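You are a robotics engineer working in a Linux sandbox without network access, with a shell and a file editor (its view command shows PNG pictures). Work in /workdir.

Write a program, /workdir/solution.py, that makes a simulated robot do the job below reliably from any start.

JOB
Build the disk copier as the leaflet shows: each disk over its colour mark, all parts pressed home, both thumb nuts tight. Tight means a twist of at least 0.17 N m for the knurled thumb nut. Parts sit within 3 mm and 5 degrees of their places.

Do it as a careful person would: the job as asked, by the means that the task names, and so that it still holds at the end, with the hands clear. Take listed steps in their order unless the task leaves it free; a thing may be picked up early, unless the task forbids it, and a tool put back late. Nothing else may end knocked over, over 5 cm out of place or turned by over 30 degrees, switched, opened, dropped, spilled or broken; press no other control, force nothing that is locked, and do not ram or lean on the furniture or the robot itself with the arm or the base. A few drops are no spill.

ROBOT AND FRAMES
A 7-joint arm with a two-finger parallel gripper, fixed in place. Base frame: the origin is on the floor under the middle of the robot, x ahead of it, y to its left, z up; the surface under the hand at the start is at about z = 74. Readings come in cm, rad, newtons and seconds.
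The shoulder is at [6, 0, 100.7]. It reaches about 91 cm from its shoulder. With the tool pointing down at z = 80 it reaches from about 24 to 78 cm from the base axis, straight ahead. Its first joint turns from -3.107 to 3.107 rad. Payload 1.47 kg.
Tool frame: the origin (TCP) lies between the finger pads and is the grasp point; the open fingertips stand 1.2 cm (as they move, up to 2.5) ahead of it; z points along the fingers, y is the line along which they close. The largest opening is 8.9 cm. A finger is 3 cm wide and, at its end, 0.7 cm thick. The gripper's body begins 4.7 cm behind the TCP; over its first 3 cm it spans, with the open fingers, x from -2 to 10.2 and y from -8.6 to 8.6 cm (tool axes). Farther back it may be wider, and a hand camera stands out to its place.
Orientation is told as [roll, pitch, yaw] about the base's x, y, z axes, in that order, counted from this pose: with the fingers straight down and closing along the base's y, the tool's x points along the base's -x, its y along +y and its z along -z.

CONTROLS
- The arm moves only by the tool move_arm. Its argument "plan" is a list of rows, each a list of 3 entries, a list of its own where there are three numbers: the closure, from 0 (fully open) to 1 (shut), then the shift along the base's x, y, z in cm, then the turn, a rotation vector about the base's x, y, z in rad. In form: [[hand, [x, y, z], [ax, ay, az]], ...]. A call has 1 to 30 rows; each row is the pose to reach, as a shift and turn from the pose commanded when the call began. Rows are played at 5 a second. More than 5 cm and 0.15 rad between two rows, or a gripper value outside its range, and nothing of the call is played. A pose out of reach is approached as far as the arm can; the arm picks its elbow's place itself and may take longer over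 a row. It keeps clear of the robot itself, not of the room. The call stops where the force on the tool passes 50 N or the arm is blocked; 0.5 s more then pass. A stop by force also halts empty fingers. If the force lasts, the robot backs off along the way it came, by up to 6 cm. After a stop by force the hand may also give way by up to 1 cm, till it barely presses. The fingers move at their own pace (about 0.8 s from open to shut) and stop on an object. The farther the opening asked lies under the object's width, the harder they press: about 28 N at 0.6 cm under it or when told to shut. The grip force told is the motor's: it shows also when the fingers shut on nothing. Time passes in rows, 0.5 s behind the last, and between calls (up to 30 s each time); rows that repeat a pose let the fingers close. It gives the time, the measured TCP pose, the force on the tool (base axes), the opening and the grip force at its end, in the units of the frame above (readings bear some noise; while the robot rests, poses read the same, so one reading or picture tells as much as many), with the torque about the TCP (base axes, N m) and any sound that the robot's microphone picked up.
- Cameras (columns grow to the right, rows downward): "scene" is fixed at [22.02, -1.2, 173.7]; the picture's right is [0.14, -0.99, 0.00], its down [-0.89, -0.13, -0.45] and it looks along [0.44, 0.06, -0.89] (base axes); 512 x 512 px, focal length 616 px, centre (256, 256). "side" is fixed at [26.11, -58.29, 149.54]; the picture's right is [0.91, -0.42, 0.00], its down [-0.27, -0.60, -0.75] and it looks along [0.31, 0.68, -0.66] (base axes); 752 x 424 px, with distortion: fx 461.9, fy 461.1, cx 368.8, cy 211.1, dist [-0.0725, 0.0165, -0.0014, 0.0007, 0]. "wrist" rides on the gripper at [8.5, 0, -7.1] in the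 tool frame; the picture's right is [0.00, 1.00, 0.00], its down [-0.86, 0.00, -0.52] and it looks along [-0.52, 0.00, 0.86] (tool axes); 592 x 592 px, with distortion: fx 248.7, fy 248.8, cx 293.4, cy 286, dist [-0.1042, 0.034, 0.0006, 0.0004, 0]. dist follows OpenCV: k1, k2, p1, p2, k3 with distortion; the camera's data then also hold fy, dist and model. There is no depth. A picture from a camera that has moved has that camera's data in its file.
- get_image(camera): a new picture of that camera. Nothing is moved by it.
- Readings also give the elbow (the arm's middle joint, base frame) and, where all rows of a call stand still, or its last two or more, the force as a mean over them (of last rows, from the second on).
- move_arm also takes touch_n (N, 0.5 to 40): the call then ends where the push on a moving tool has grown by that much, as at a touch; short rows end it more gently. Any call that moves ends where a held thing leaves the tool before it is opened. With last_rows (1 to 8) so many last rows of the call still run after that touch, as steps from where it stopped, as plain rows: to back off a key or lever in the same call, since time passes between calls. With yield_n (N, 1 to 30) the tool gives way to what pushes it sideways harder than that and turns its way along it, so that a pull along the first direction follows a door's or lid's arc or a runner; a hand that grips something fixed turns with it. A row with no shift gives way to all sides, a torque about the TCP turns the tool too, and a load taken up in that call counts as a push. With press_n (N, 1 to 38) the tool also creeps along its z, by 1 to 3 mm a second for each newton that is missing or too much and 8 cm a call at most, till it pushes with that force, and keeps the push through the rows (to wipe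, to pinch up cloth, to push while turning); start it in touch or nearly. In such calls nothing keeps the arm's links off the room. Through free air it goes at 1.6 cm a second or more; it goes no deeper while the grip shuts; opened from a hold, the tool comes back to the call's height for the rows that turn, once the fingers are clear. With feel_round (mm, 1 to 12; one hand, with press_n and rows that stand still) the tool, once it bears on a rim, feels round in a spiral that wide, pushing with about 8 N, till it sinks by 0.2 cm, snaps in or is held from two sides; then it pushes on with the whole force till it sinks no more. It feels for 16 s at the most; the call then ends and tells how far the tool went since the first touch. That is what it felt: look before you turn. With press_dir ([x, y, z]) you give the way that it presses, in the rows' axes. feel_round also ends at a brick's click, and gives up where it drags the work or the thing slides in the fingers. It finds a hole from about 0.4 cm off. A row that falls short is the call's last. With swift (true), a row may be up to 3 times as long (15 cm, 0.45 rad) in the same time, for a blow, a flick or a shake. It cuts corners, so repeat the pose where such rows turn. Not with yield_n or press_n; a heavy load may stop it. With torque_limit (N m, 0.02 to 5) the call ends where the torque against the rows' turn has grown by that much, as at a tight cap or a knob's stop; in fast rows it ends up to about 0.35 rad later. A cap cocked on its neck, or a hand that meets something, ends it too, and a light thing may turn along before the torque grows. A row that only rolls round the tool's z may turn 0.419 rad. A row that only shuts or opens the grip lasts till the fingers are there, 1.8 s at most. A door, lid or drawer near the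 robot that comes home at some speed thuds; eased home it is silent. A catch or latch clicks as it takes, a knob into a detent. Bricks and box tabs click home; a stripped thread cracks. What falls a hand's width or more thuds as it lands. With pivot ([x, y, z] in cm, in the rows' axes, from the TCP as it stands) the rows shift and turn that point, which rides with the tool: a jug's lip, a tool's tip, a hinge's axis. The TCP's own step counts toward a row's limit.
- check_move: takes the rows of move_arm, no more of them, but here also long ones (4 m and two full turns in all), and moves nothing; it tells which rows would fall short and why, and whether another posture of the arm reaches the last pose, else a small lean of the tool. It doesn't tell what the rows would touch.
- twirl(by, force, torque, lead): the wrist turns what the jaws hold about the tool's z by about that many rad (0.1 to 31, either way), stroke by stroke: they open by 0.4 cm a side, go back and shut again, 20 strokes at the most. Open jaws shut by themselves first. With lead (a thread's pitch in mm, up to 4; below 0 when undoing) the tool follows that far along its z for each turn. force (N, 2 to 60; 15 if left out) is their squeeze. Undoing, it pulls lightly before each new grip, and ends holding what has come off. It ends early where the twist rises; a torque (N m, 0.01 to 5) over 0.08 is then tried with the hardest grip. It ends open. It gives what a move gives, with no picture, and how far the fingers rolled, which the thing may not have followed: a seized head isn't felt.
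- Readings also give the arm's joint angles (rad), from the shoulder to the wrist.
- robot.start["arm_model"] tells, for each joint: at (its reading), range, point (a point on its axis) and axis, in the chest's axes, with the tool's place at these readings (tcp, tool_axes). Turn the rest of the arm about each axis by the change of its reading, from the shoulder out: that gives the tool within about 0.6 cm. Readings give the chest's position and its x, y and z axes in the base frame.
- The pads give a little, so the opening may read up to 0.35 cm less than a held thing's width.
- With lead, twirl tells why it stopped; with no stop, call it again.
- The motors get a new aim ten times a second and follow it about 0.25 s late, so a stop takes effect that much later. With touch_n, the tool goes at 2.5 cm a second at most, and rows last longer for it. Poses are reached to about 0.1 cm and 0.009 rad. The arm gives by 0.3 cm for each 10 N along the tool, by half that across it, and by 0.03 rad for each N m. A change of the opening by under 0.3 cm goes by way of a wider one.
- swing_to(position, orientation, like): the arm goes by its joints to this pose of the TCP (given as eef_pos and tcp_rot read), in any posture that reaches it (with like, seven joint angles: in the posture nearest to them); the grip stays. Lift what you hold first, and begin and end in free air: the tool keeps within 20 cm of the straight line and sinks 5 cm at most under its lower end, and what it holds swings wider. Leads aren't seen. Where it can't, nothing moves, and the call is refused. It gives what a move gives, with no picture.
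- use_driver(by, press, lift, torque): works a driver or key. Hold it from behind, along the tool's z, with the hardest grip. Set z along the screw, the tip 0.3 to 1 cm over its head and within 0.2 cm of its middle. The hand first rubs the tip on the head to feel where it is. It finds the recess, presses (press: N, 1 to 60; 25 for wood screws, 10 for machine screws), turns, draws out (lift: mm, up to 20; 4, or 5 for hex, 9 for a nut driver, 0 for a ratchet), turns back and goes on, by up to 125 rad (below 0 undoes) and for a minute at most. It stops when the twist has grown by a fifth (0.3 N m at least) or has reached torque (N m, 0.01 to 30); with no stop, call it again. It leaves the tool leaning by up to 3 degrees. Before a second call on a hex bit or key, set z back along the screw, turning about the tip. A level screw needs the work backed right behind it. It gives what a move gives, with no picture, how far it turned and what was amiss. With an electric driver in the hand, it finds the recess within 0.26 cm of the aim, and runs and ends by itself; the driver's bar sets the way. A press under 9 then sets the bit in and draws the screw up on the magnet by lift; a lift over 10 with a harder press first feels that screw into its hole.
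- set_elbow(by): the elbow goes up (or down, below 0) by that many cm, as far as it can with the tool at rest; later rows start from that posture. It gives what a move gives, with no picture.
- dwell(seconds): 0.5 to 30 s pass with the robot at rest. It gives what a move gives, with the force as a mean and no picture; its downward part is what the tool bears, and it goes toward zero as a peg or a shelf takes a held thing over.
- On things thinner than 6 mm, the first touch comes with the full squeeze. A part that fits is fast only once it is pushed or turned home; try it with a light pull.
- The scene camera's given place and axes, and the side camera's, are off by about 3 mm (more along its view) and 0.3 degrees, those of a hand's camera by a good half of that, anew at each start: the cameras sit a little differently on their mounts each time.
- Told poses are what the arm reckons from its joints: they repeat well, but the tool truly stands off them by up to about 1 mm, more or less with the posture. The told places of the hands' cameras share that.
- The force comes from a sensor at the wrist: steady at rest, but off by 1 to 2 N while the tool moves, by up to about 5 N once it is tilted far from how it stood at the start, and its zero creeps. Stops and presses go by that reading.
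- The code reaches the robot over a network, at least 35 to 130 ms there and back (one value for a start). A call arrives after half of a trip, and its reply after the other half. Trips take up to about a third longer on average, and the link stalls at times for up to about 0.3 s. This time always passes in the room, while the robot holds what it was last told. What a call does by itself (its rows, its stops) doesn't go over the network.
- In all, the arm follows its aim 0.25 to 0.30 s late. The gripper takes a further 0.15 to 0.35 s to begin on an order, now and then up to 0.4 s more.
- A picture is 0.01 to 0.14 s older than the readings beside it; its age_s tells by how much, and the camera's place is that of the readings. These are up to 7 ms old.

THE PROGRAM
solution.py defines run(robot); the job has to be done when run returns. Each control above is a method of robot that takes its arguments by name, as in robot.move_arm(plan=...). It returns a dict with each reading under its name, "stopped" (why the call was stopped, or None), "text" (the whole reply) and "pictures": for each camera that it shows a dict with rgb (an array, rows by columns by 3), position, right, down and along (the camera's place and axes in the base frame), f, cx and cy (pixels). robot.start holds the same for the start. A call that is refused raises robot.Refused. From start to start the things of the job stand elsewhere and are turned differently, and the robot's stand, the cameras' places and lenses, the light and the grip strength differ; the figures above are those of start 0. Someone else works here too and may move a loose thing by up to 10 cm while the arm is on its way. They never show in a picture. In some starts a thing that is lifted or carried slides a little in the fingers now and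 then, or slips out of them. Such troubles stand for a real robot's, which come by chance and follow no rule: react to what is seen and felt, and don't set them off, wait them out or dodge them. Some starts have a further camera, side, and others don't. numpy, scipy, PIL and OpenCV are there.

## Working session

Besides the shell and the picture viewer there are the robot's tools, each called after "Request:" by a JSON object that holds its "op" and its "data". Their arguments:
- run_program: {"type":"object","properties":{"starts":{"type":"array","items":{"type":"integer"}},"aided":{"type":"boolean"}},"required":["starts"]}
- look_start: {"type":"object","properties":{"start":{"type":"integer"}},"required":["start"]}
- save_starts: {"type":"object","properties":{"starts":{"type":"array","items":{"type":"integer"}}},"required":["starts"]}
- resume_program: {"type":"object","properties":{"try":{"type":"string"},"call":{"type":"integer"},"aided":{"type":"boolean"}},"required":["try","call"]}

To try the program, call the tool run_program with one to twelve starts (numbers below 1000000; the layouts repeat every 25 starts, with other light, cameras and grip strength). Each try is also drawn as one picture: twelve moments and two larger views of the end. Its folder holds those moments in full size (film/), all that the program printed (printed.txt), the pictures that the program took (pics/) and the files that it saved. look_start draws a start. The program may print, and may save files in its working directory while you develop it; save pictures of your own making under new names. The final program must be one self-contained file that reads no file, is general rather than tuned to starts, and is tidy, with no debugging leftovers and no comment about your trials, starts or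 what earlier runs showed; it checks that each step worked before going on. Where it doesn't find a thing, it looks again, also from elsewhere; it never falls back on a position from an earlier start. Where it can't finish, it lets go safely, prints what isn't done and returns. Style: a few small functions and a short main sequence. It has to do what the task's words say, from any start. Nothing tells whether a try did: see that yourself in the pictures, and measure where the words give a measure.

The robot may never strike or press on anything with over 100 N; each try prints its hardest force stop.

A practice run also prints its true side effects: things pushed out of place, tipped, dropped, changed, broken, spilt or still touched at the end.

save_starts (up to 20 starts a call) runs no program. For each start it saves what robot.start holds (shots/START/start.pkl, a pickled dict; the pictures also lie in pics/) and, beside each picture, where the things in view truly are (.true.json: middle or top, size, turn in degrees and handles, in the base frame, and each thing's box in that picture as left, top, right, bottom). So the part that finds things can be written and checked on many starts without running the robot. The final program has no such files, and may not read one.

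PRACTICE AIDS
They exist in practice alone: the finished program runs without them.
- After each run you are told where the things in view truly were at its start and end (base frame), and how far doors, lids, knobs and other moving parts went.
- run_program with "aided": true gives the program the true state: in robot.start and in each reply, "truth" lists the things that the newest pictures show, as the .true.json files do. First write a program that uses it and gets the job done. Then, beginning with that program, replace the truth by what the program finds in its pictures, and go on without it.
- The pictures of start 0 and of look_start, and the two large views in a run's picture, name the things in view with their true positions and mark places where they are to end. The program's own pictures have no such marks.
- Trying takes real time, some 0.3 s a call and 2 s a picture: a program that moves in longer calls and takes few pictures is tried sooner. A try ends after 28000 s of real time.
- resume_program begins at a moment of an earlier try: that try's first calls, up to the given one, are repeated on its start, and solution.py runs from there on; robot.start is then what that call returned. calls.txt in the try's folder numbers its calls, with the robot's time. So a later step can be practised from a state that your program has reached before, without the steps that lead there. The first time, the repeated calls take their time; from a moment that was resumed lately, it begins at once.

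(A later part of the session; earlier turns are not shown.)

View /workdir/v/c.png

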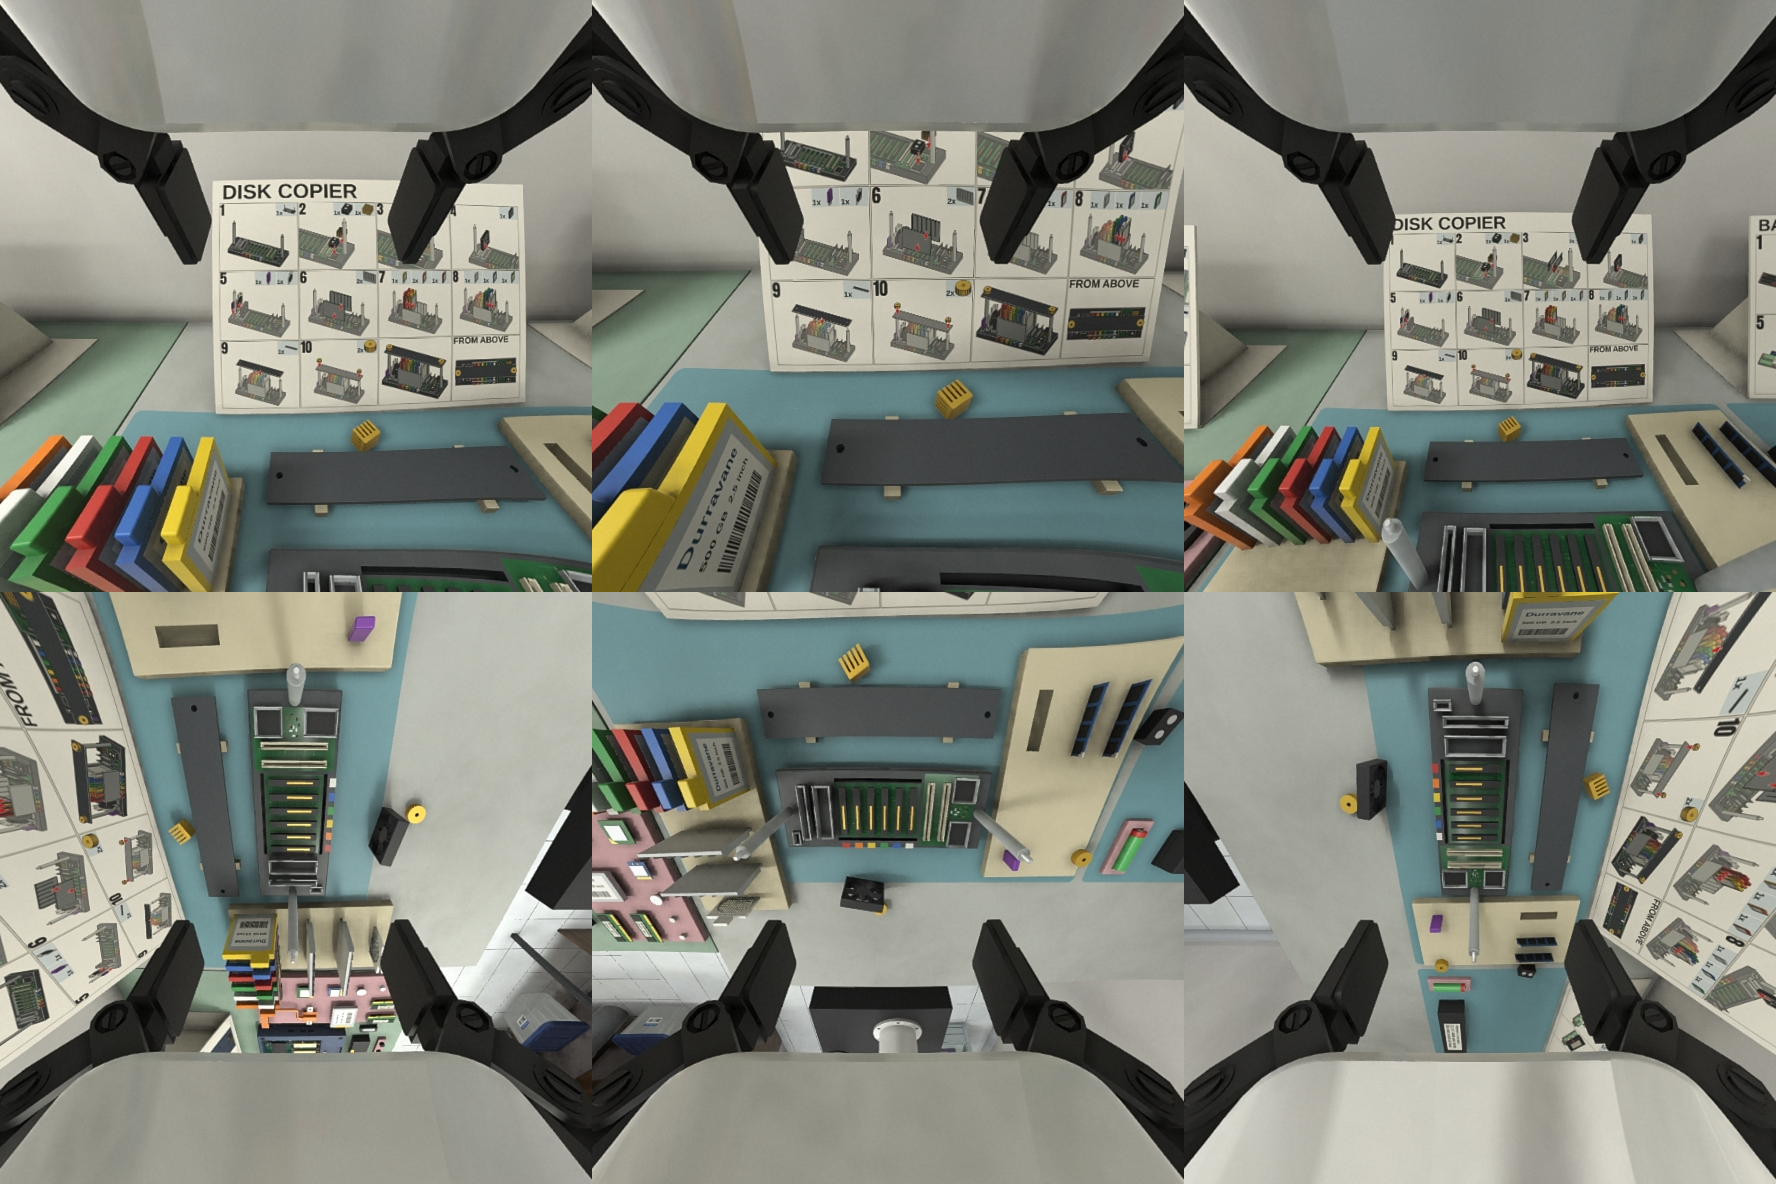

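```bash
cd /workdir; cat > dev.py <<'E'
"""dev helpers: pictures, projection, triangulation"""
import numpy as np, cv2, json, glob
from scipy.spatial.transform import Rotation as Rot
from scipy.optimize import least_squares
np.set_printoptions(precision=3,suppress=True,linewidth=160)
def loadpic(path):
    d=json.load(open(path[:-4]+'.json'))
    d={k:(np.array(v,float) if isinstance(v,list) else v) for k,v in d.items()}
    d['rgb']=cv2.imread(path)[:,:,::-1].copy(); d['path']=path
    return d
def axes(p):
    u,_,vt=np.linalg.svd(np.array([p['right'],p['down'],p['along']])); return u@vt
def KD(p): return np.array([[p['f'],0,p['cx']],[0,p.get('fy',p['f']),p['cy']],[0,0,1]]),np.array(p.get('dist',np.zeros(5)),float)
def proj(p,X):
    c=(np.asarray(X,float)-p['position'])@axes(p).T
    x,y=c[...,0]/c[...,2],c[...,1]/c[...,2]; K,(k1,k2,p1,p2,k3)=KD(p); r=x*x+y*y
    g=1+r*(k1+r*(k2+r*k3))
    return np.stack([K[0,0]*(x*g+2*p1*x*y+p2*(r+2*x*x))+K[0,2],K[1,1]*(y*g+p1*(r+2*y*y)+2*p2*x*y)+K[1,2]],-1)
def ray(p,uv):
    K,D=KD(p)
    n=cv2.undistortPointsIter(np.asarray(uv,float).reshape(-1,1,2),K,D,None,None,(3,50,1e-9)).reshape(-1,2)
    d=np.c_[n,np.ones(len(n))]@axes(p); return d/np.linalg.norm(d,axis=1)[:,None]
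def onz(p,uv,z):
    d=ray(p,uv); return p['position']+d*((z-p['position'][2])/d[:,2])[:,None]
def tri(ps,uvs):
    A=np.zeros((3,3));b=np.zeros(3)
    for p,uv in zip(ps,uvs):
        d=ray(p,uv)[0];M=np.eye(3)-np.outer(d,d);A+=M;b+=M@p['position']
    return np.linalg.solve(A,b)
def rect(p,o,ex,ey,xr,yr,s):
    """plane picture; x right, y up; s px per cm"""
    xs=np.arange(xr[0],xr[1],1/s); ys=np.arange(yr[1],yr[0],-1/s)
    X=np.asarray(o,float)+xs[None,:,None]*np.asarray(ex,float)+ys[:,None,None]*np.asarray(ey,float)
    uv=proj(p,X).astype(np.float32)
    return cv2.remap(p['rgb'],uv[...,0],uv[...,1],cv2.INTER_CUBIC)
def ticks(im,xr,yr,s,step=1):
    im=np.ascontiguousarray(im)
    for x in np.arange(np.ceil(xr[0]/step)*step,xr[1],step):
        u=int(round((x-xr[0])*s)); cv2.putText(im,f'{x:g}',(u+2,12),0,0.4,(255,0,255),1)
        for y in np.arange(np.ceil(yr[0]/step)*step,yr[1],step):
            v=int(round((yr[1]-y)*s)); cv2.drawMarker(im,(u,v),(255,0,255),0,5,1)
    for y in np.arange(np.ceil(yr[0]/step)*step,yr[1],step):
        cv2.putText(im,f'{y:g}',(2,int(round((yr[1]-y)*s))-2),0,0.4,(255,0,255),1)
    return im
def save(name,im): cv2.imwrite('/workdir/v/'+name+'.png',np.ascontiguousarray(im[:,:,::-1]))
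def grid(ims,n):
    h=max(i.shape[0] for i in ims);w=max(i.shape[1] for i in ims)
    ims=[np.pad(i,((0,h-i.shape[0]),(0,w-i.shape[1]),(0,0))) for i in ims]
    ims+=[np.zeros_like(ims[0])]*(-len(ims)%n)
    return np.vstack([np.hstack(ims[i:i+n]) for i in range(0,len(ims),n)])
def pics(run,cam='wrist'): return [loadpic(f) for f in sorted(glob.glob(f'/workdir/runs/{run}*/pics/*_{cam}.png'))]
E
cat > ex.py <<'E'
"""exploration helpers"""
import numpy as np
from scipy.spatial.transform import Rotation as Rot
R0=np.diag([-1.,1,-1]); PI=np.pi
def rpy(R): return Rot.from_matrix(R@R0).as_euler('xyz').tolist()
def ori(yaw,pitch=0,roll=0):
    return (Rot.from_euler('z',yaw)*Rot.from_euler('y',pitch)*Rot.from_euler('x',roll)).as_matrix()@R0
class A:
    def __init__(s,robot): s.r=robot; s.c=0; s.see(robot.start)
    def see(s,r):
        s.last=r; s.p=np.array(r['eef_pos']); s.R=Rot.from_euler('xyz',r['tcp_rot']).as_matrix()@R0; return r
    def show(s,tag=''):
        r=s.last; print(tag,r['time_s'],r['eef_pos'],r['tcp_rot'],'F',r['contact_force'],'T',r['ft_torque'],'o',r['opening'],r['grasp_force'],r['stopped'],
          [l for l in r['text'].split('\n') if l.split(':')[0] not in ('time_s','eef_pos','tcp_rot','contact_force','ft_torque','opening','grasp_force','joint angles','elbow','chest position','chest axes') and not l.startswith('joints allow')],flush=True)
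    def swing(s,p,R,like=None):
        if like is None:
            j1=np.arctan2(p[1],p[0]-6); yaw=rpy(R)[2]
            like=[j1,0.3,0,1.5,0,1.3,(j1-yaw)%(2*PI)-PI]
        return s.see(s.r.swing_to(position=[float(v) for v in p],orientation=rpy(R),like=[float(v) for v in like]))
    def go(s,p,R=None,step=4.,**kw):
        d=np.asarray(p,float)-s.p; w=np.zeros(3) if R is None else Rot.from_matrix(R@s.R.T).as_rotvec()
        n=int(min(30,max(1,np.ceil(max(np.linalg.norm(d)/step,np.linalg.norm(w)/0.14)))))
        return s.see(s.r.move_arm(plan=[[s.c,(d*k/n).tolist(),(w*k/n).tolist()] for k in range(1,n+1)],**kw))
    def by(s,d,**kw): return s.go(s.p+d,**kw)
    def grip(s,c):
        s.c=c; return s.see(s.r.move_arm(plan=[[c,[0,0,0],[0,0,0]]]))
    def pic(s,c='wrist'): return s.r.get_image(camera=c)['pictures'][c]
E
cat > solution.py <<'E'
import sys; sys.path.insert(0,'/workdir')
from ex import *
def run(robot):
    a=A(robot)
    def v(p,R,sw=False):
        (a.swing if sw else a.go)(p,R); a.show(); a.pic()
    a.swing([55,3.5,100],ori(PI))
    a.go([55.5,3.5,92],ori(PI))
    for y in (3.5,1.5,5.5): v([55.5,y,83],ori(PI))
    for i in range(4): a.go([55.5,3.5,83],ori(PI)); a.show('refine')
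    v([58,3.5,83],ori(PI)); v([56,3.5,92],ori(PI)); v([56,-5,92],ori(PI)); v([56,12,92],ori(PI))
    v([62,3.5,93],ori(PI)); v([68,3.5,93],ori(PI))
    v([68,3.5,93],ori(PI/2)); v([64,3.5,93],ori(PI/2)); v([64,-3,93],ori(PI/2)); v([64,12,93],ori(PI/2));v([64,22,93],ori(PI/2))
    v([62,30,92],ori(PI/2)); v([54,30,90],ori(PI/2))
    v([54,26,94],ori(PI)); v([62,26,92],ori(PI)); v([46,26,88],ori(PI))
    v([54,26,94],ori(PI))
    v([64,16,94],ori(-PI/2)); v([64,6,94],ori(-PI/2)); v([64,-4,94],ori(-PI/2)); v([68,-24,88],ori(-PI/2)); v([58,-22,84],ori(-PI/2))
    v([66,-22,82],ori(PI))
    a.go([60,-15,100],ori(PI))
    a.swing([55,14,100],ori(0.7,-0.3)); v([58,14,96],ori(0.7,-0.3))
    v([50,14,96],ori(0.7,-0.3))
E
```

```text
(no output)
```

Request:
{"op": "run_program", "data": {"starts": [0]}}

```text
start 0: the program ran to its end; ended at 67 s after 64 calls; force stops 0; side effects: none; picture: runs/005_start0/film.png
truly, at the start (base frame, cm): disk copier base middle [63.9, 3.5, 81.9], turned -91.0 degrees; ribbed guide wall middle [61.1, 26.7, 78.8], turned -88.0 degrees; ribbed guide wall middle [55.6, 26.6, 78.8], turned -88.0 degrees; square case fan middle [51.7, 6.5, 77.0], turned 169.0 degrees; white dust filter middle [49.9, 26.4, 78.3], turned 2.0 degrees; top bar middle [74.8, 4.0, 75.5], turned -90.0 degrees; copier memory module middle [74.4, -19.0, 76.3], turned -89.0 degrees; copier memory module middle [74.4, -23.0, 76.3], turned -89.0 degrees; gold heat sink middle [79.2, 6.5, 75.2], turned -58.0 degrees; black power module middle [74.0, -28.9, 74.9], turned 73.0 degrees; purple boot stick middle [57.8, -13.9, 77.2], turned -89.0 degrees; red disk caddy middle [69.9, 25.8, 80.1], turned -88.0 degrees; orange disk caddy middle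 [69.8, 32.9, 80.1], turned -88.0 degrees; yellow disk caddy middle [70.1, 21.0, 80.1], turned -88.0 degrees; green disk caddy middle [69.9, 28.2, 80.1], turned -88.0 degrees; blue disk caddy middle [70.0, 23.4, 80.1], turned -88.0 degrees
truly, at the end (base frame, cm): disk copier base middle [63.9, 3.5, 81.9], turned -91.0 degrees; ribbed guide wall middle [61.1, 26.7, 78.8], turned -88.0 degrees; ribbed guide wall middle [55.6, 26.6, 78.8], turned -88.0 degrees; square case fan middle [51.7, 6.5, 77.0], turned 169.0 degrees; white dust filter middle [49.9, 26.4, 78.3], turned 2.0 degrees; top bar middle [74.8, 4.0, 75.5], turned -90.0 degrees; copier memory module middle [74.4, -19.0, 76.3], turned -89.0 degrees; copier memory module middle [74.4, -23.0, 76.3], turned -89.0 degrees; gold heat sink middle [79.2, 6.5, 75.2], turned -58.0 degrees; black power module middle [74.0, -28.9, 74.9], turned 73.0 degrees; purple boot stick middle [57.8, -13.9, 77.2], turned -89.0 degrees; red disk caddy middle [69.9, 25.8, 80.1], turned -88.0 degrees; orange disk caddy middle [69.8, 32.9, 80.1], turned -88.0 degrees; yellow disk caddy middle [70.1, 21.0, 80.1], turned -88.0 degrees; green disk caddy middle [69.9, 28.2, 80.1], turned -88.0 degrees; blue disk caddy middle [70.0, 23.4, 80.1], turned -88.0 degrees

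 15.9 [56.03, -5.1, 92.05] [0.0, 0.0, 3.142] F [0.4, 0.1, 0.5] T [-0.01, 0.06, 0.0] o 8.88 0.0 None []
 17.8 [56.01, 12.07, 92.0] [0.004, -0.002, 3.138] F [-0.3, -0.2, -0.1] T [0.03, -0.04, 0.0] o 8.88 0.0 None []
 19.2 [61.95, 3.5, 92.89] [-0.008, 0.0, -3.136] F [-0.6, -0.3, -0.7] T [0.04, -0.07, 0.0] o 8.88 0.0 None []
 20.4 [68.02, 3.48, 93.07] [0.0, 0.003, 3.138] F [0.1, 0.0, 0.2] T [0.0, 0.0, 0.0] o 8.88 0.1 None []
 23.6 [68.01, 3.44, 93.06] [0.002, 0.0, 1.571] F [-0.1, -0.1, 0.3] T [0.02, -0.01, 0.0] o 8.88 0.0 None []
 25.0 [63.94, 3.52, 92.9] [0.002, 0.0, 1.573] F [0.1, -0.1, 0.2] T [0.02, 0.02, 0.0] o 8.88 0.0 None []
 26.2 [64.1, -2.9, 93.06] [0.004, -0.004, 1.573] F [-0.2, -0.2, 0.1] T [0.03, -0.03, -0.01] o 8.88 0.1 None []
 28.6 [64.01, 11.91, 92.97] [-0.007, 0.005, 1.567] F [0.0, -0.2, 0.1] T [0.03, -0.01, 0.01] o 8.88 0.0 None []
 30.0 [64.05, 21.91, 93.06] [0.001, 0.0, 1.566] F [-0.6, 0.0, 0.0] T [0.0, -0.07, 0.01] o 8.88 0.1 None []
 31.6 [61.91, 30.08, 92.0] [0.002, -0.005, 1.577] F [0.0, 0.0, 0.1] T [0.0, 0.0, 0.0] o 8.88 0.2 None []
 33.0 [53.97, 29.97, 89.88] [0.002, 0.004, 1.567] F [0.1, -0.5, 0.1] T [0.06, 0.03, -0.01] o 8.88 0.1 None []
 37.0 [53.99, 26.14, 93.98] [0.0, 0.0, 3.14] F [-0.1, -0.2, 0.1] T [0.02, -0.02, 0.01] o 8.88 0.1 None []
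 38.5 [62.08, 25.92, 92.13] [-0.002, 0.0, 3.14] F [0.1, 0.0, 0.2] T [-0.01, -0.01, 0.0] o 8.88 0.1 None []
 40.4 [45.9, 25.98, 87.95] [0.0, 0.002, 3.142] F [-0.2, -0.2, 0.0] T [0.02, -0.03, 0.0] o 8.88 0.1 None []
 41.9 [54.05, 26.05, 93.97] [0.0, -0.002, 3.142] F [-0.3, -0.2, -0.3] T [0.02, -0.05, 0.0] o 8.88 0.0 None []
 45.1 [64.0, 15.97, 94.03] [-0.003, 0.002, -1.566] F [-0.2, -0.1, 0.1] T [0.01, -0.02, 0.0] o 8.88 0.1 None []
 47.3 [64.04, 6.07, 93.96] [0.0, 0.0, -1.57] F [-0.2, -0.3, 0.2] T [0.04, -0.02, 0.01] o 8.88 0.2 None []
 48.9 [63.93, -4.03, 94.08] [0.0, -0.002, -1.572] F [-0.1, -0.2, 0.2] T [0.01, -0.01, 0.0] o 8.88 0.0 None []
 51.7 [68.07, -23.97, 88.09] [0.0, -0.002, -1.572] F [-0.1, -0.3, 0.2] T [0.04, -0.01, -0.01] o 8.88 0.0 None []
 53.9 [58.0, -22.08, 83.91] [0.0, -0.002, -1.572] F [-0.2, -0.3, 0.0] T [0.04, -0.03, 0.0] o 8.88 0.2 None []
 58.0 [65.95, -21.99, 82.01] [-0.002, -0.002, -3.138] F [0.0, -0.3, 0.3] T [0.04, -0.01, 0.0] o 8.88 0.0 None []
 65.3 [58.0, 14.02, 95.98] [0.007, -0.299, 0.702] F [-0.2, 0.2, 0.3] T [-0.03, -0.04, -0.02] o 8.88 0.0 None []
 66.8 [49.98, 14.05, 96.03] [-0.004, -0.302, 0.693] F [-0.3, 0.3, 0.4] T [-0.04, -0.06, -0.03] o 8.88 0.1 None []
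```

```bash
cd /workdir; head -9 runs/005_start0/printed.txt; cat > ba.py <<'E'
from dev import *
import pickle,sys
def corrected(p,x):
    q=dict(p); R=axes(p); q['position']=p['position']+x[:3]@R
    R2=Rot.from_rotvec(x[3:6]).as_matrix()@R; q['right'],q['down'],q['along']=R2
    if len(x)>6: q['f']=p['f']*(1+x[6]); q['fy']=p['fy']*(1+x[6]); q['cx']=p['cx']+x[7]; q['cy']=p['cy']+x[8]
    return q
def calib(P):
    sift=cv2.SIFT_create(3000,contrastThreshold=0.015); F=[]
    for p in P:
        m=np.zeros((592,592),np.uint8); m[:330]=255; m[:440,215:375]=255
        k,d=sift.detectAndCompute(cv2.resize(cv2.cvtColor(p['rgb'],cv2.COLOR_RGB2GRAY),None,fx=2,fy=2,interpolation=cv2.INTER_CUBIC),cv2.resize(m,None,fx=2,fy=2))
        F.append((np.array([kk.pt for kk in k])/2-0.25-0.125,d))
    M=[]; bf=cv2.BFMatcher()
    for i in range(len(P)):
        for j in range(i):
            b=np.linalg.norm(P[i]['position']-P[j]['position'])
            if b<3 or b>30: continue
            mm=[(a.queryIdx,a.trainIdx) for a,c in bf.knnMatch(F[i][1],F[j][1],2) if a.distance<0.7*c.distance]
            if len(mm)<5: continue
            mm=np.array(mm); u,v=F[i][0][mm[:,0]],F[j][0][mm[:,1]]
            e=epi(P[i],P[j],u,v); ok=abs(e)<4
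            if ok.sum()>5: M.append((i,j,u[ok],v[ok]))
    for n in (6,9):
        f=lambda x:(lambda Q:np.concatenate([epi(Q[i],Q[j],u,v) for i,j,u,v in M]))([corrected(p,x) for p in P])
        r=least_squares(f,np.zeros(n),loss='cauchy',f_scale=0.3,x_scale=[.1,.1,.1,.003,.003,.003,.003,1,1][:n])
        print(n,len(r.fun),np.median(abs(f(np.zeros(n)))),np.median(abs(r.fun)),r.x.round(4).tolist())
        if n==6: x6=r.x
    return x6,r.x
def epi(p,q,u,v):
    a,b=ray(p,u),ray(q,v); t=q['position']-p['position']; t=t/np.linalg.norm(t)
    n1=np.cross(t,a); n2=np.cross(t,b)
    return 249*np.sum(n1*b,1)/np.sqrt(np.sum(n1**2,1)+np.sum(n2**2,1))
if __name__=='__main__':
    P=sum([pics(r) for r in sys.argv[2:]],[]); x=calib(P); pickle.dump(x,open(sys.argv[1],'wb'))
E
python3 ba.py cal0.pkl 005 004
```

```text
 6.3 [55.54, 3.46, 83.03] [-0.002, -0.002, -3.137] F [-0.1, 0.0, -0.1] T [-0.01, 0.0, 0.01] o 8.88 0.1 None []
 7.3 [55.45, 1.5, 83.03] [0.002, 0.004, 3.137] F [-0.2, -0.2, 0.1] T [0.01, -0.02, 0.0] o 8.88 0.0 None []
 8.5 [55.57, 5.54, 82.97] [0.004, 0.005, 3.137] F [0.1, -0.7, 0.1] T [0.1, 0.0, 0.0] o 8.88 0.0 None []
refine 9.6 [55.41, 3.54, 83.05] [-0.005, -0.005, -3.134] F [0.1, 0.1, -0.1] T [-0.01, 0.02, -0.01] o 8.88 0.1 None []
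refine 10.5 [55.51, 3.49, 82.92] [0.002, 0.003, 3.138] F [0.1, -0.2, -0.1] T [0.03, 0.02, 0.0] o 8.88 0.0 None []
refine 11.4 [55.5, 3.49, 83.05] [0.002, 0.003, 3.138] F [0.2, -0.3, -0.1] T [0.03, 0.02, 0.0] o 8.88 0.1 None []
refine 12.2 [55.52, 3.52, 82.91] [0.003, -0.006, -3.136] F [-0.1, -0.1, -0.1] T [0.0, -0.01, 0.01] o 8.88 0.1 None []
 13.1 [58.03, 3.4, 83.07] [-0.007, 0.002, 3.138] F [0.0, -0.2, 0.1] T [0.02, -0.01, 0.0] o 8.88 0.1 None []
 14.5 [55.99, 3.6, 91.98] [0.004, 0.0, -3.136] F [0.2, -0.1, -0.1] T [0.01, 0.03, -0.01] o 8.88 0.1 None []
6 21001 0.5328283860804027 0.20034345704418915 [0.0681, -0.0407, -0.2494, -0.0007, -0.0018, -0.0022]
9 21001 0.5328283860804027 0.19384225674669966 [0.039, -0.0557, -0.2293, -0.0024, -0.0004, -0.0022, -0.0005, -0.6965, -0.5478]
```

```bash
cd /workdir; cat > m0.py <<'E'
from dev import *
from ba import corrected
import pickle
x=pickle.load(open('/workdir/cal0.pkl','rb'))[1]
P=[corrected(p,x) for p in pics('005')]
E
python3 -c "
from m0 import *
for i,p in enumerate(P): print(i,p['position'].round(0),p['along'].round(1),end=';')
save('a',grid([P[i]['rgb'][:470] for i in (1,4,6,12,14,16)],3))
"
```

```text
0 [ 31.  27. 115.] [ 0.5  0.  -0.9];1 [64.  3. 90.] [-0.5 -0.  -0.9];2 [64.  1. 90.] [-0.5 -0.  -0.9];3 [64.  6. 90.] [-0.5 -0.  -0.9];4 [67.  3. 90.] [-0.5  0.  -0.9];5 [65.  4. 99.] [-0.5 -0.  -0.9];6 [65. -5. 99.] [-0.5  0.  -0.9];7 [65. 12. 99.] [-0.5 -0.  -0.9];8 [ 71.   3. 100.] [-0.5  0.  -0.9];9 [ 77.   3. 100.] [-0.5  0.  -0.9];10 [ 68.  -5. 100.] [-0.   0.5 -0.9];11 [ 64.  -5. 100.] [-0.   0.5 -0.9];12 [ 64. -12. 100.] [-0.   0.5 -0.9];13 [ 64.   3. 100.] [ 0.   0.5 -0.9];14 [ 64.  13. 100.] [-0.   0.5 -0.9];15 [62. 21. 99.] [-0.   0.5 -0.9];16 [54. 21. 97.] [ 0.   0.5 -0.9];17 [ 63.  26. 101.] [-0.5  0.  -0.9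];18 [71. 26. 99.] [-0.5  0.  -0.9];19 [55. 26. 95.] [-0.5  0.  -0.9];20 [ 63.  26. 101.] [-0.5  0.  -0.9];21 [ 64.  25. 101.] [ 0.  -0.5 -0.9];22 [ 64.  15. 101.] [-0.  -0.5 -0.9];23 [ 64.   5. 101.] [-0.  -0.5 -0.9];24 [ 68. -15.  95.] [-0.  -0.5 -0.9];25 [ 58. -13.  91.] [-0.  -0.5 -0.9];26 [ 75. -22.  89.] [-0.5 -0.  -0.9];27 [ 50.   7. 100.] [ 0.6  0.5 -0.7];28 [ 42.   7. 100.] [ 0.6  0.5 -0.7];
```

View /workdir/v/a.png

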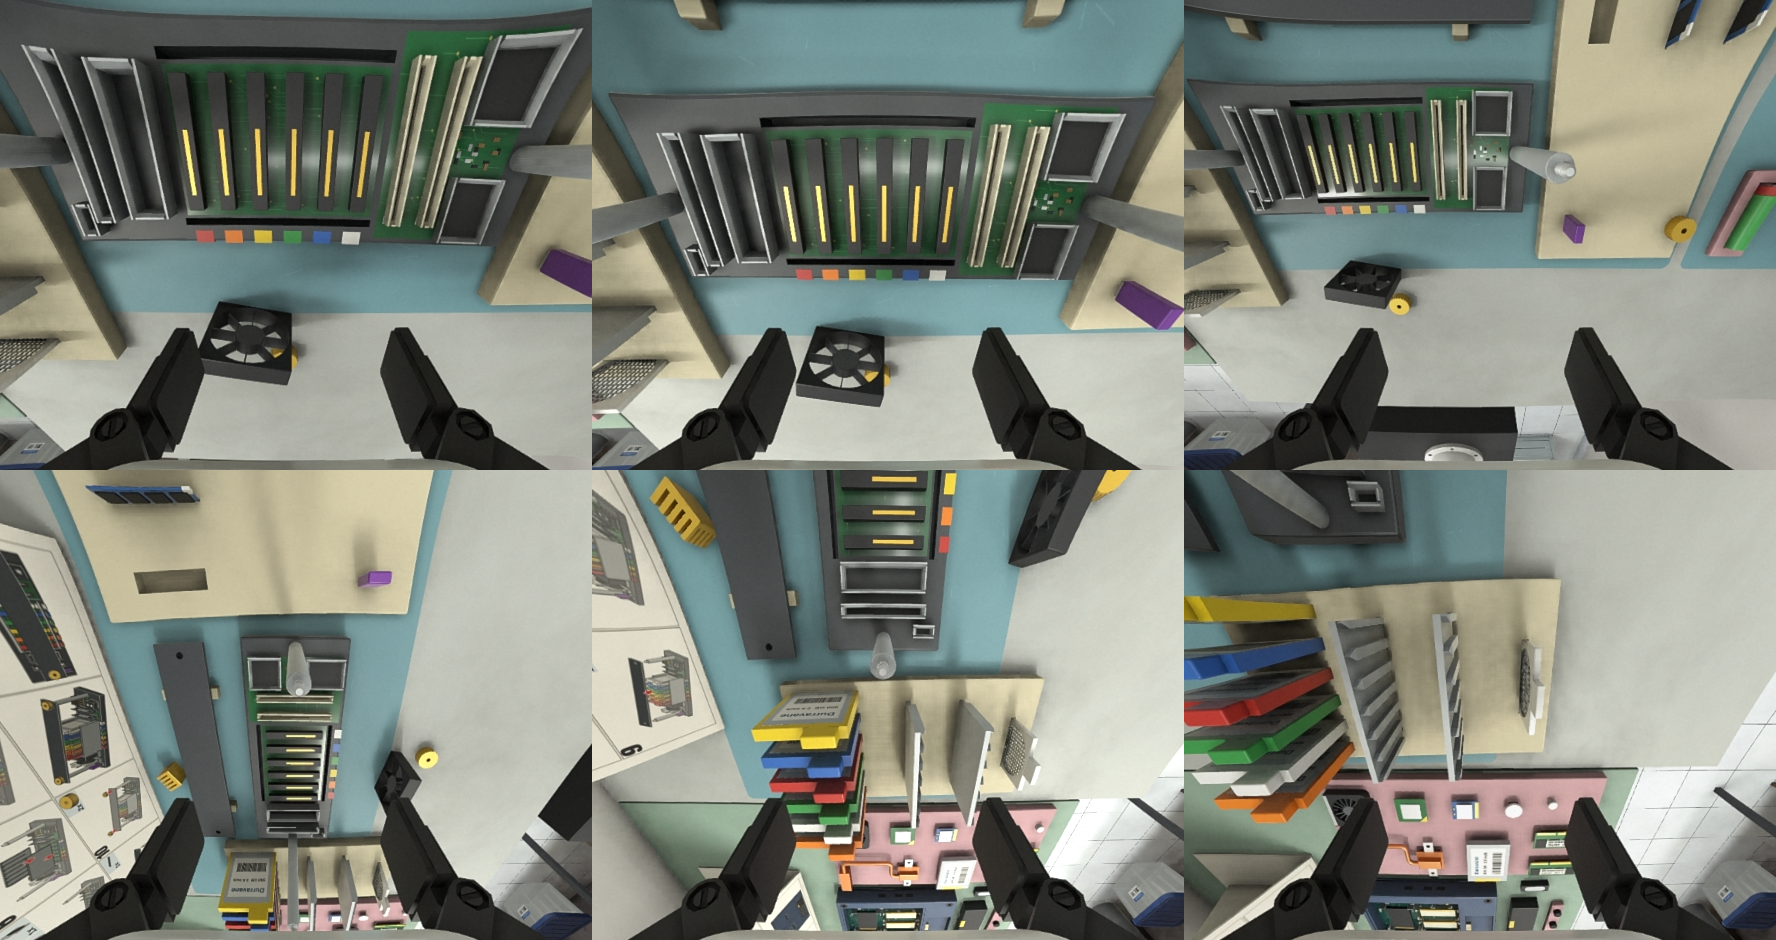

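```bash
cd /workdir; cat >> m0.py <<'E'
def frame(o,yaw):
    a=np.radians(yaw); return np.array(o,float),np.array([np.cos(a),np.sin(a),0]),np.array([-np.sin(a),np.cos(a),0])
O,EX,EY=frame([63.9,3.5,74],-91)
def height(idx,xr,yr,zs,O=O,EX=EX,EY=EY):
    sc=[]
    for z in zs:
        I=[rect(P[i],O+[0,0,z],EX,EY,xr,yr,30).astype(float) for i in idx]
        I=[(i-i.mean((0,1)))/i.std() for i in I]
        sc.append(np.mean(np.mean(I,0)**2))
    return round(zs[int(np.argmax(sc))],3),round(max(sc),2)
E
python3 -c "
from m0 import *
zs=np.arange(0,4,0.02); ix=[1,2,3,4,5,8,11,13,23]
print('marks',height([1,2,3,4,5,8,11,13,23],(-5,4.5),(-5,-4.4),zs))
print('gold',height(ix,(-4.5,4),(-2,0),zs))
print('chips',height(ix,(8,10),(-.8,.8),zs))
print('mem',height(ix,(4.2,7),(-2,2),zs))
print('mat',height([1,2,3,4,5,8],(3,10),(-10,-7),zs-1))
xr,yr=(-14,14),(-6,6)
save('a',np.vstack([ticks(rect(P[i],O+[0,0,z],EX,EY,xr,yr,60),xr,yr,60) for i,z in ((4,1.8),(5,1.8))]))
"
```

```text
marks (np.float64(2.42), np.float64(0.93))
gold (np.float64(3.04), np.float64(0.7))
chips (np.float64(2.48), np.float64(0.55))
mem (np.float64(3.04), np.float64(0.69))
mat (np.float64(-1.0), np.float64(0.18))
```

View /workdir/v/a.png

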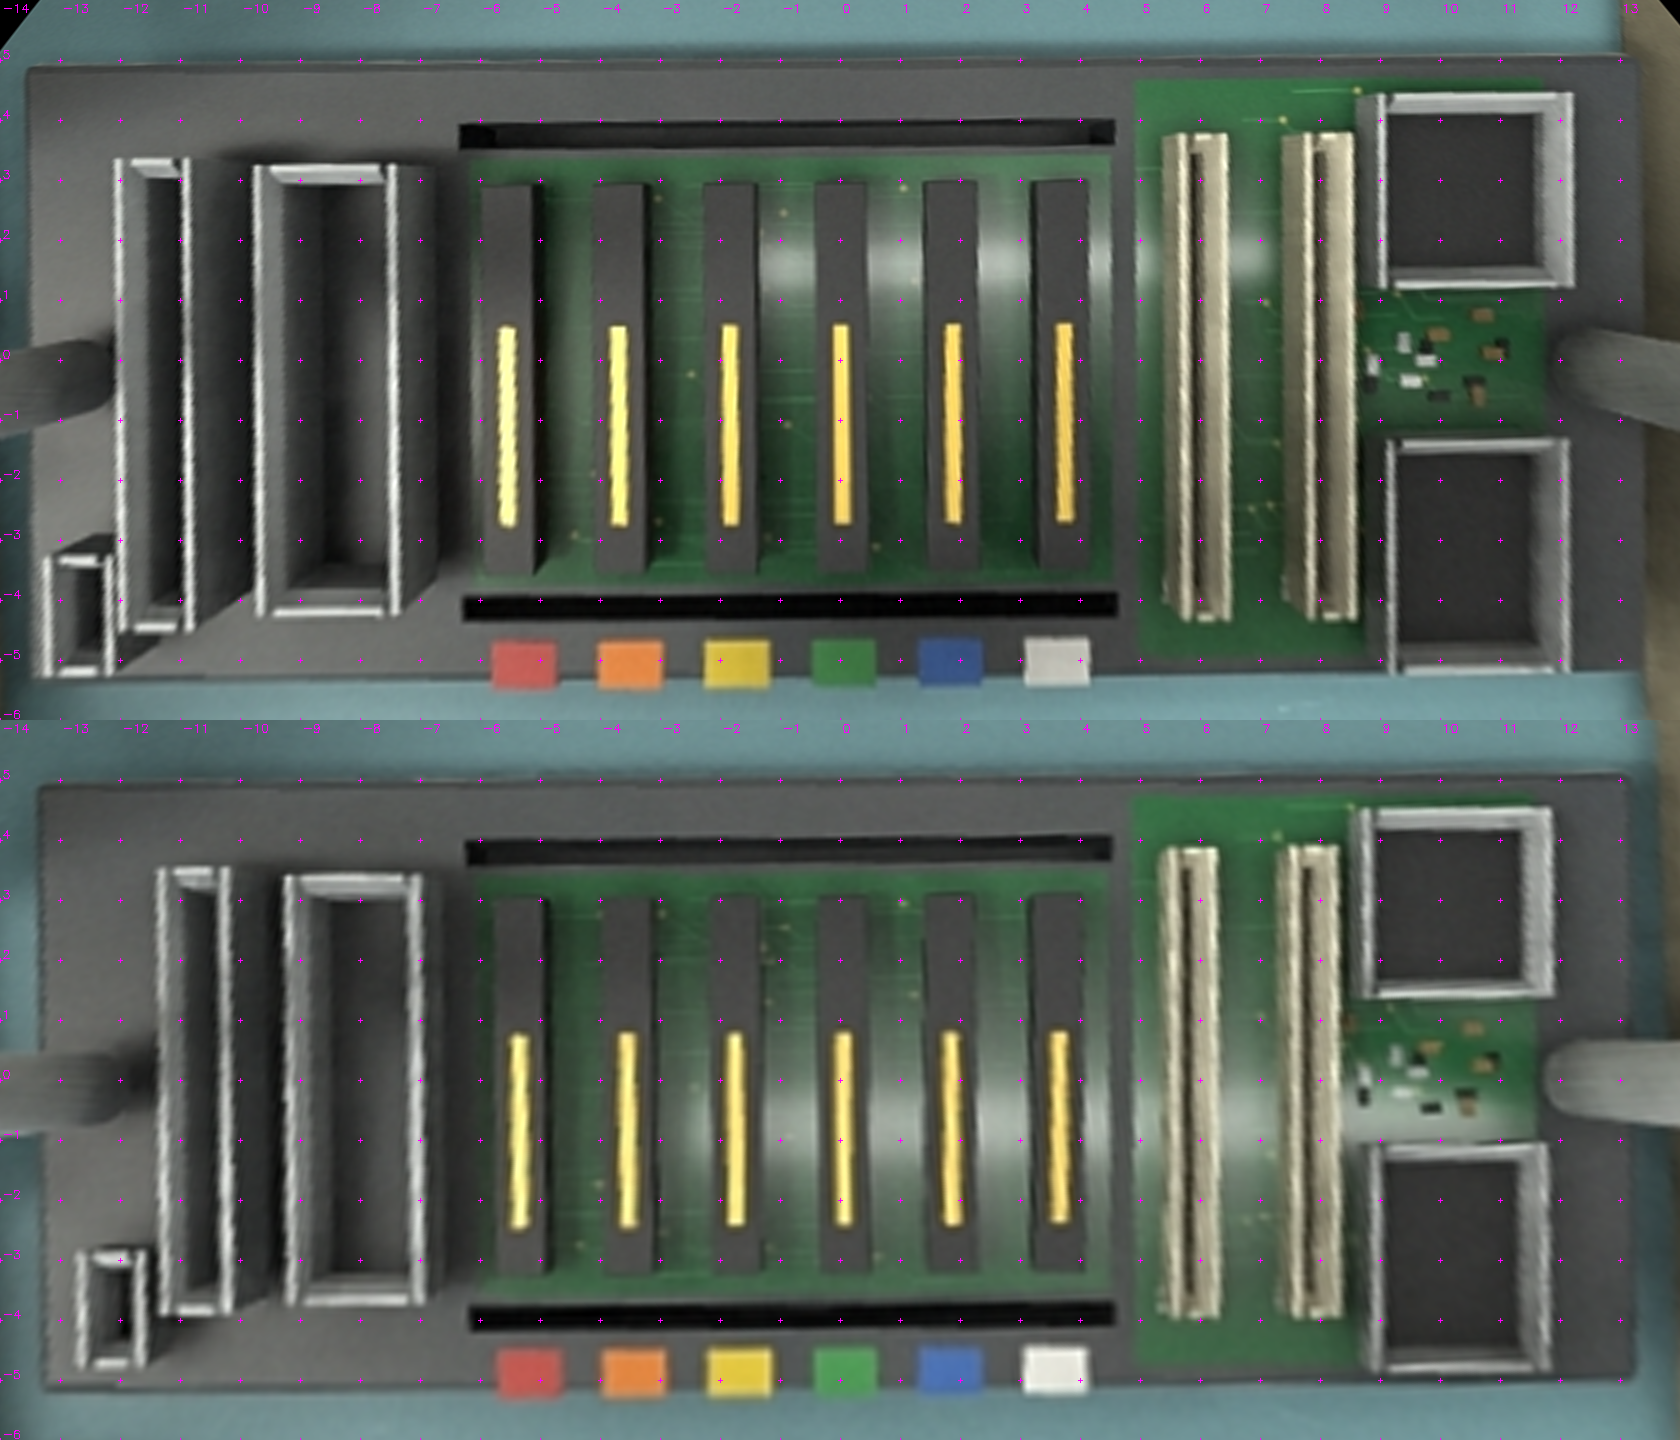

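```bash
cd /workdir; sed -i 's/O,EX,EY=frame(\[63.9,3.5,74\],-91)/O,EX,EY=frame([63.9,3.52,74],-90.68)/; s/return round(zs\[int(np.argmax(sc))\],3),round(max(sc),2)/return float(round(zs[int(np.argmax(sc))],3)),float(round(max(sc),2))/' m0.py; python3 -c "
from m0 import *
zs=np.arange(1.5,6,0.02); 
print('fan rims',height([1,4,5,7,13,14,22],(-9.3,-6),(-2.5,2.5),zs))
print('filter rims',height([4,5,7,13,14,22],(-10.8,-9.3),(-2.5,2.5),zs))
print('stick',height([5,7,13,14,22,4],(-12.2,-10.8),(-4.6,-2.4),zs))
print('sink',height([4,5,6,10,11,23],(8.2,11.6),(1,4.6),zs))
print('power',height([4,5,6,10,11,23],(8.2,11.6),(-4.8,-0.8),zs))
print('slot',height([1,4,5,8,9,13,23],(-6.5,5),(3.1,4.4),zs))
xr,yr=(-14,14),(-5.6,5.6)
def comp(ix,z,xr,yr,s): return ticks(np.median([rect(P[i],O+[0,0,z],EX,EY,xr,yr,s) for i in ix],0).astype(np.uint8),xr,yr,s)
save('a',grid([comp([1,4,5,8,11,13,23],2.4,xr,yr,60),np.hstack([comp([4,5,7,13,14,22],4.2,(-14,-5),yr,60),comp([1,4,5,8,11,13,23],3.04,(-5,14),yr,60)])],1))
"
```

```text
fan rims (3.5, 0.75)
filter rims (3.68, 0.73)
stick (3.24, 0.71)
sink (2.9, 0.86)
power (2.94, 0.83)
slot (2.48, 0.89)
```

View /workdir/v/a.png

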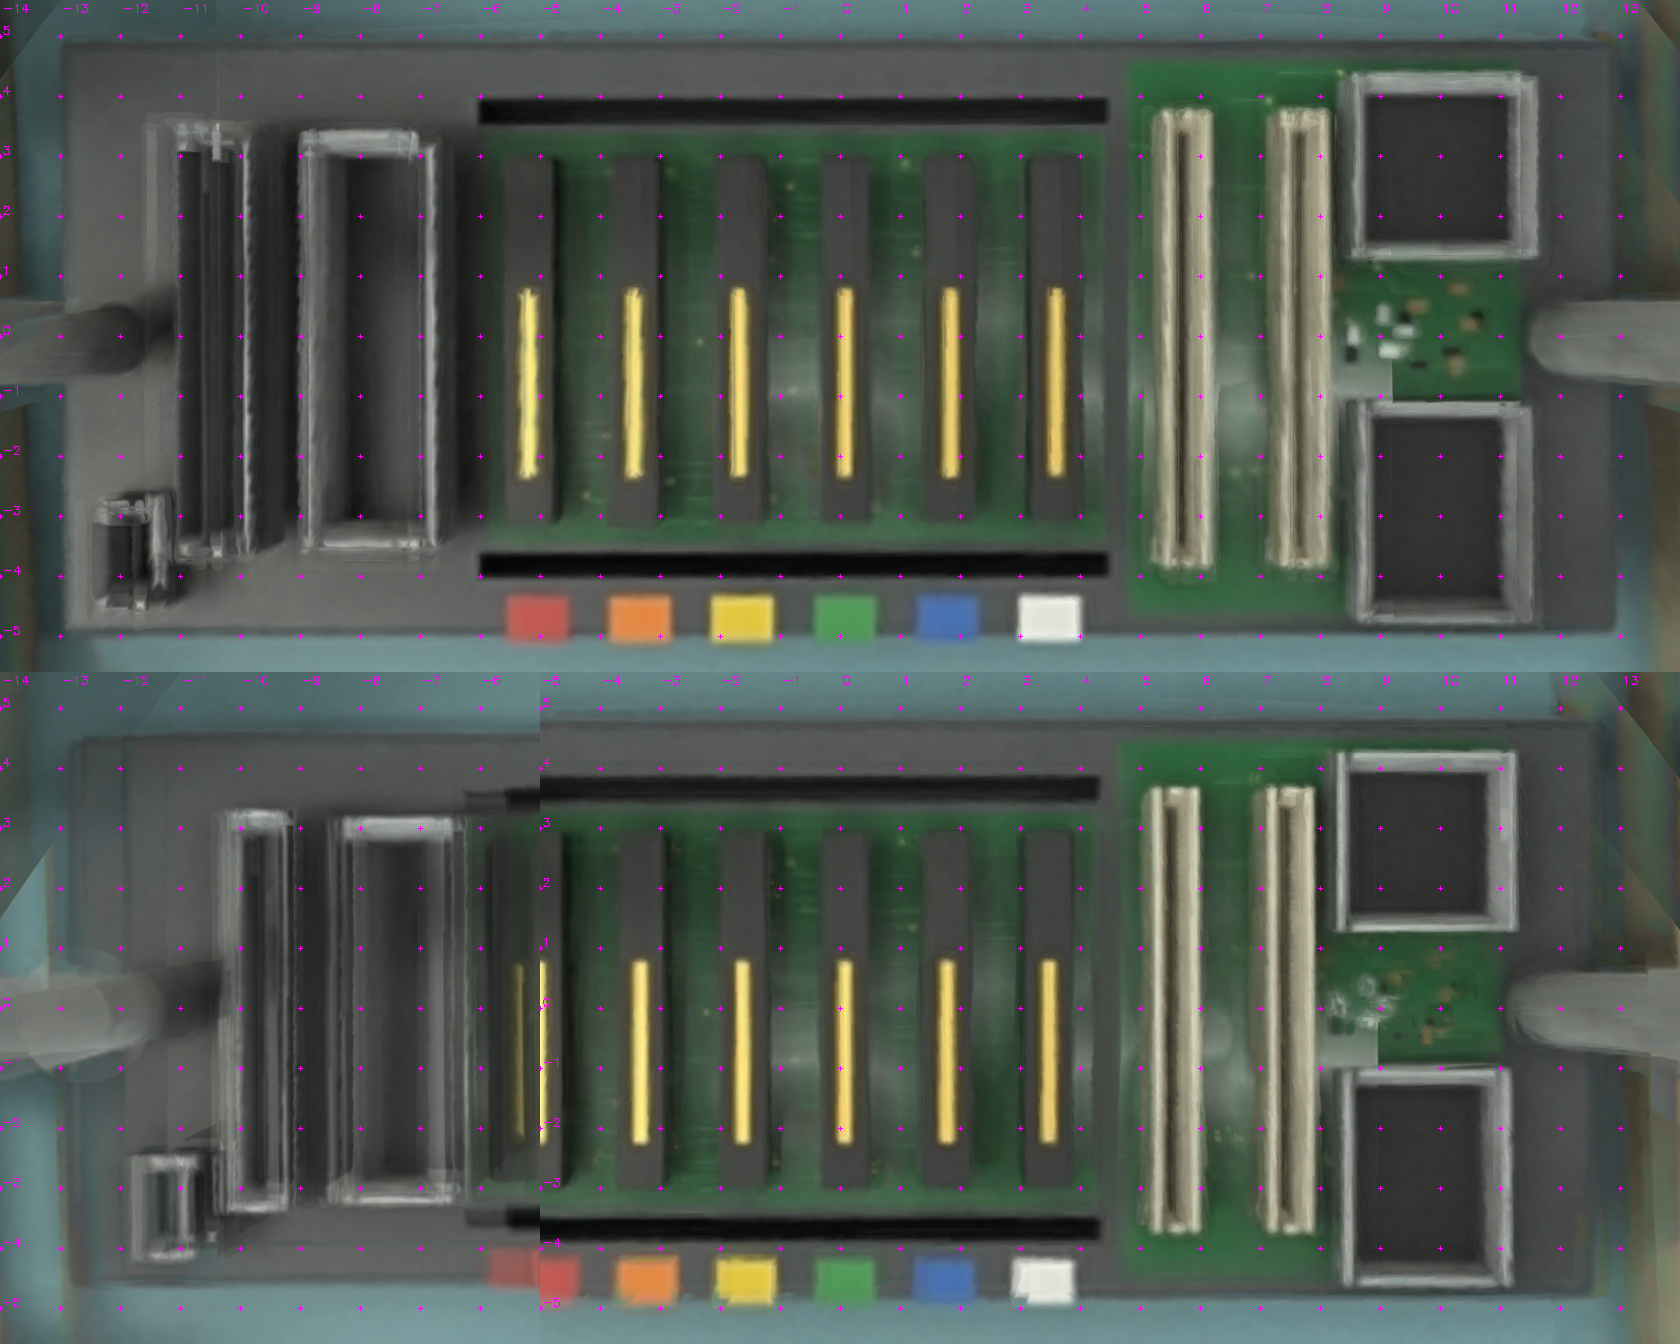

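```bash
cd /workdir; python3 -c "
from m0 import *
def crop(i,X,r,n=440):
    p=P[i]; d=np.array(X)-p['position']; d/=np.linalg.norm(d)
    up=np.array([0,0,1.]) if abs(d[2])<0.9 else -p['down']
    ex=np.cross(d,up); ex/=np.linalg.norm(ex); ey=np.cross(ex,d)
    return rect(p,X,ex,ey,(-r,r),(-r,r),n/2/r)[:n,:n]
save('a',grid([crop(27,[58,26.6,79],9),crop(28,[50,26.4,79],6),crop(13,[70,21,80],7),crop(16,[58,26.6,79],7),
 crop(26,[74.4,-21,77],5),crop(24,[74.4,-21,77],5),crop(26,[74,-28.9,75],3),crop(9,[79.2,6.5,75],3),
 crop(25,[57.8,-13.9,77],3),crop(25,[55.5,-25,76],3),crop(10,[63.8,-8.6,88.5],2.5),crop(1,[51.7,6.5,77],5)],4))
"
```

```text
(no output)
```

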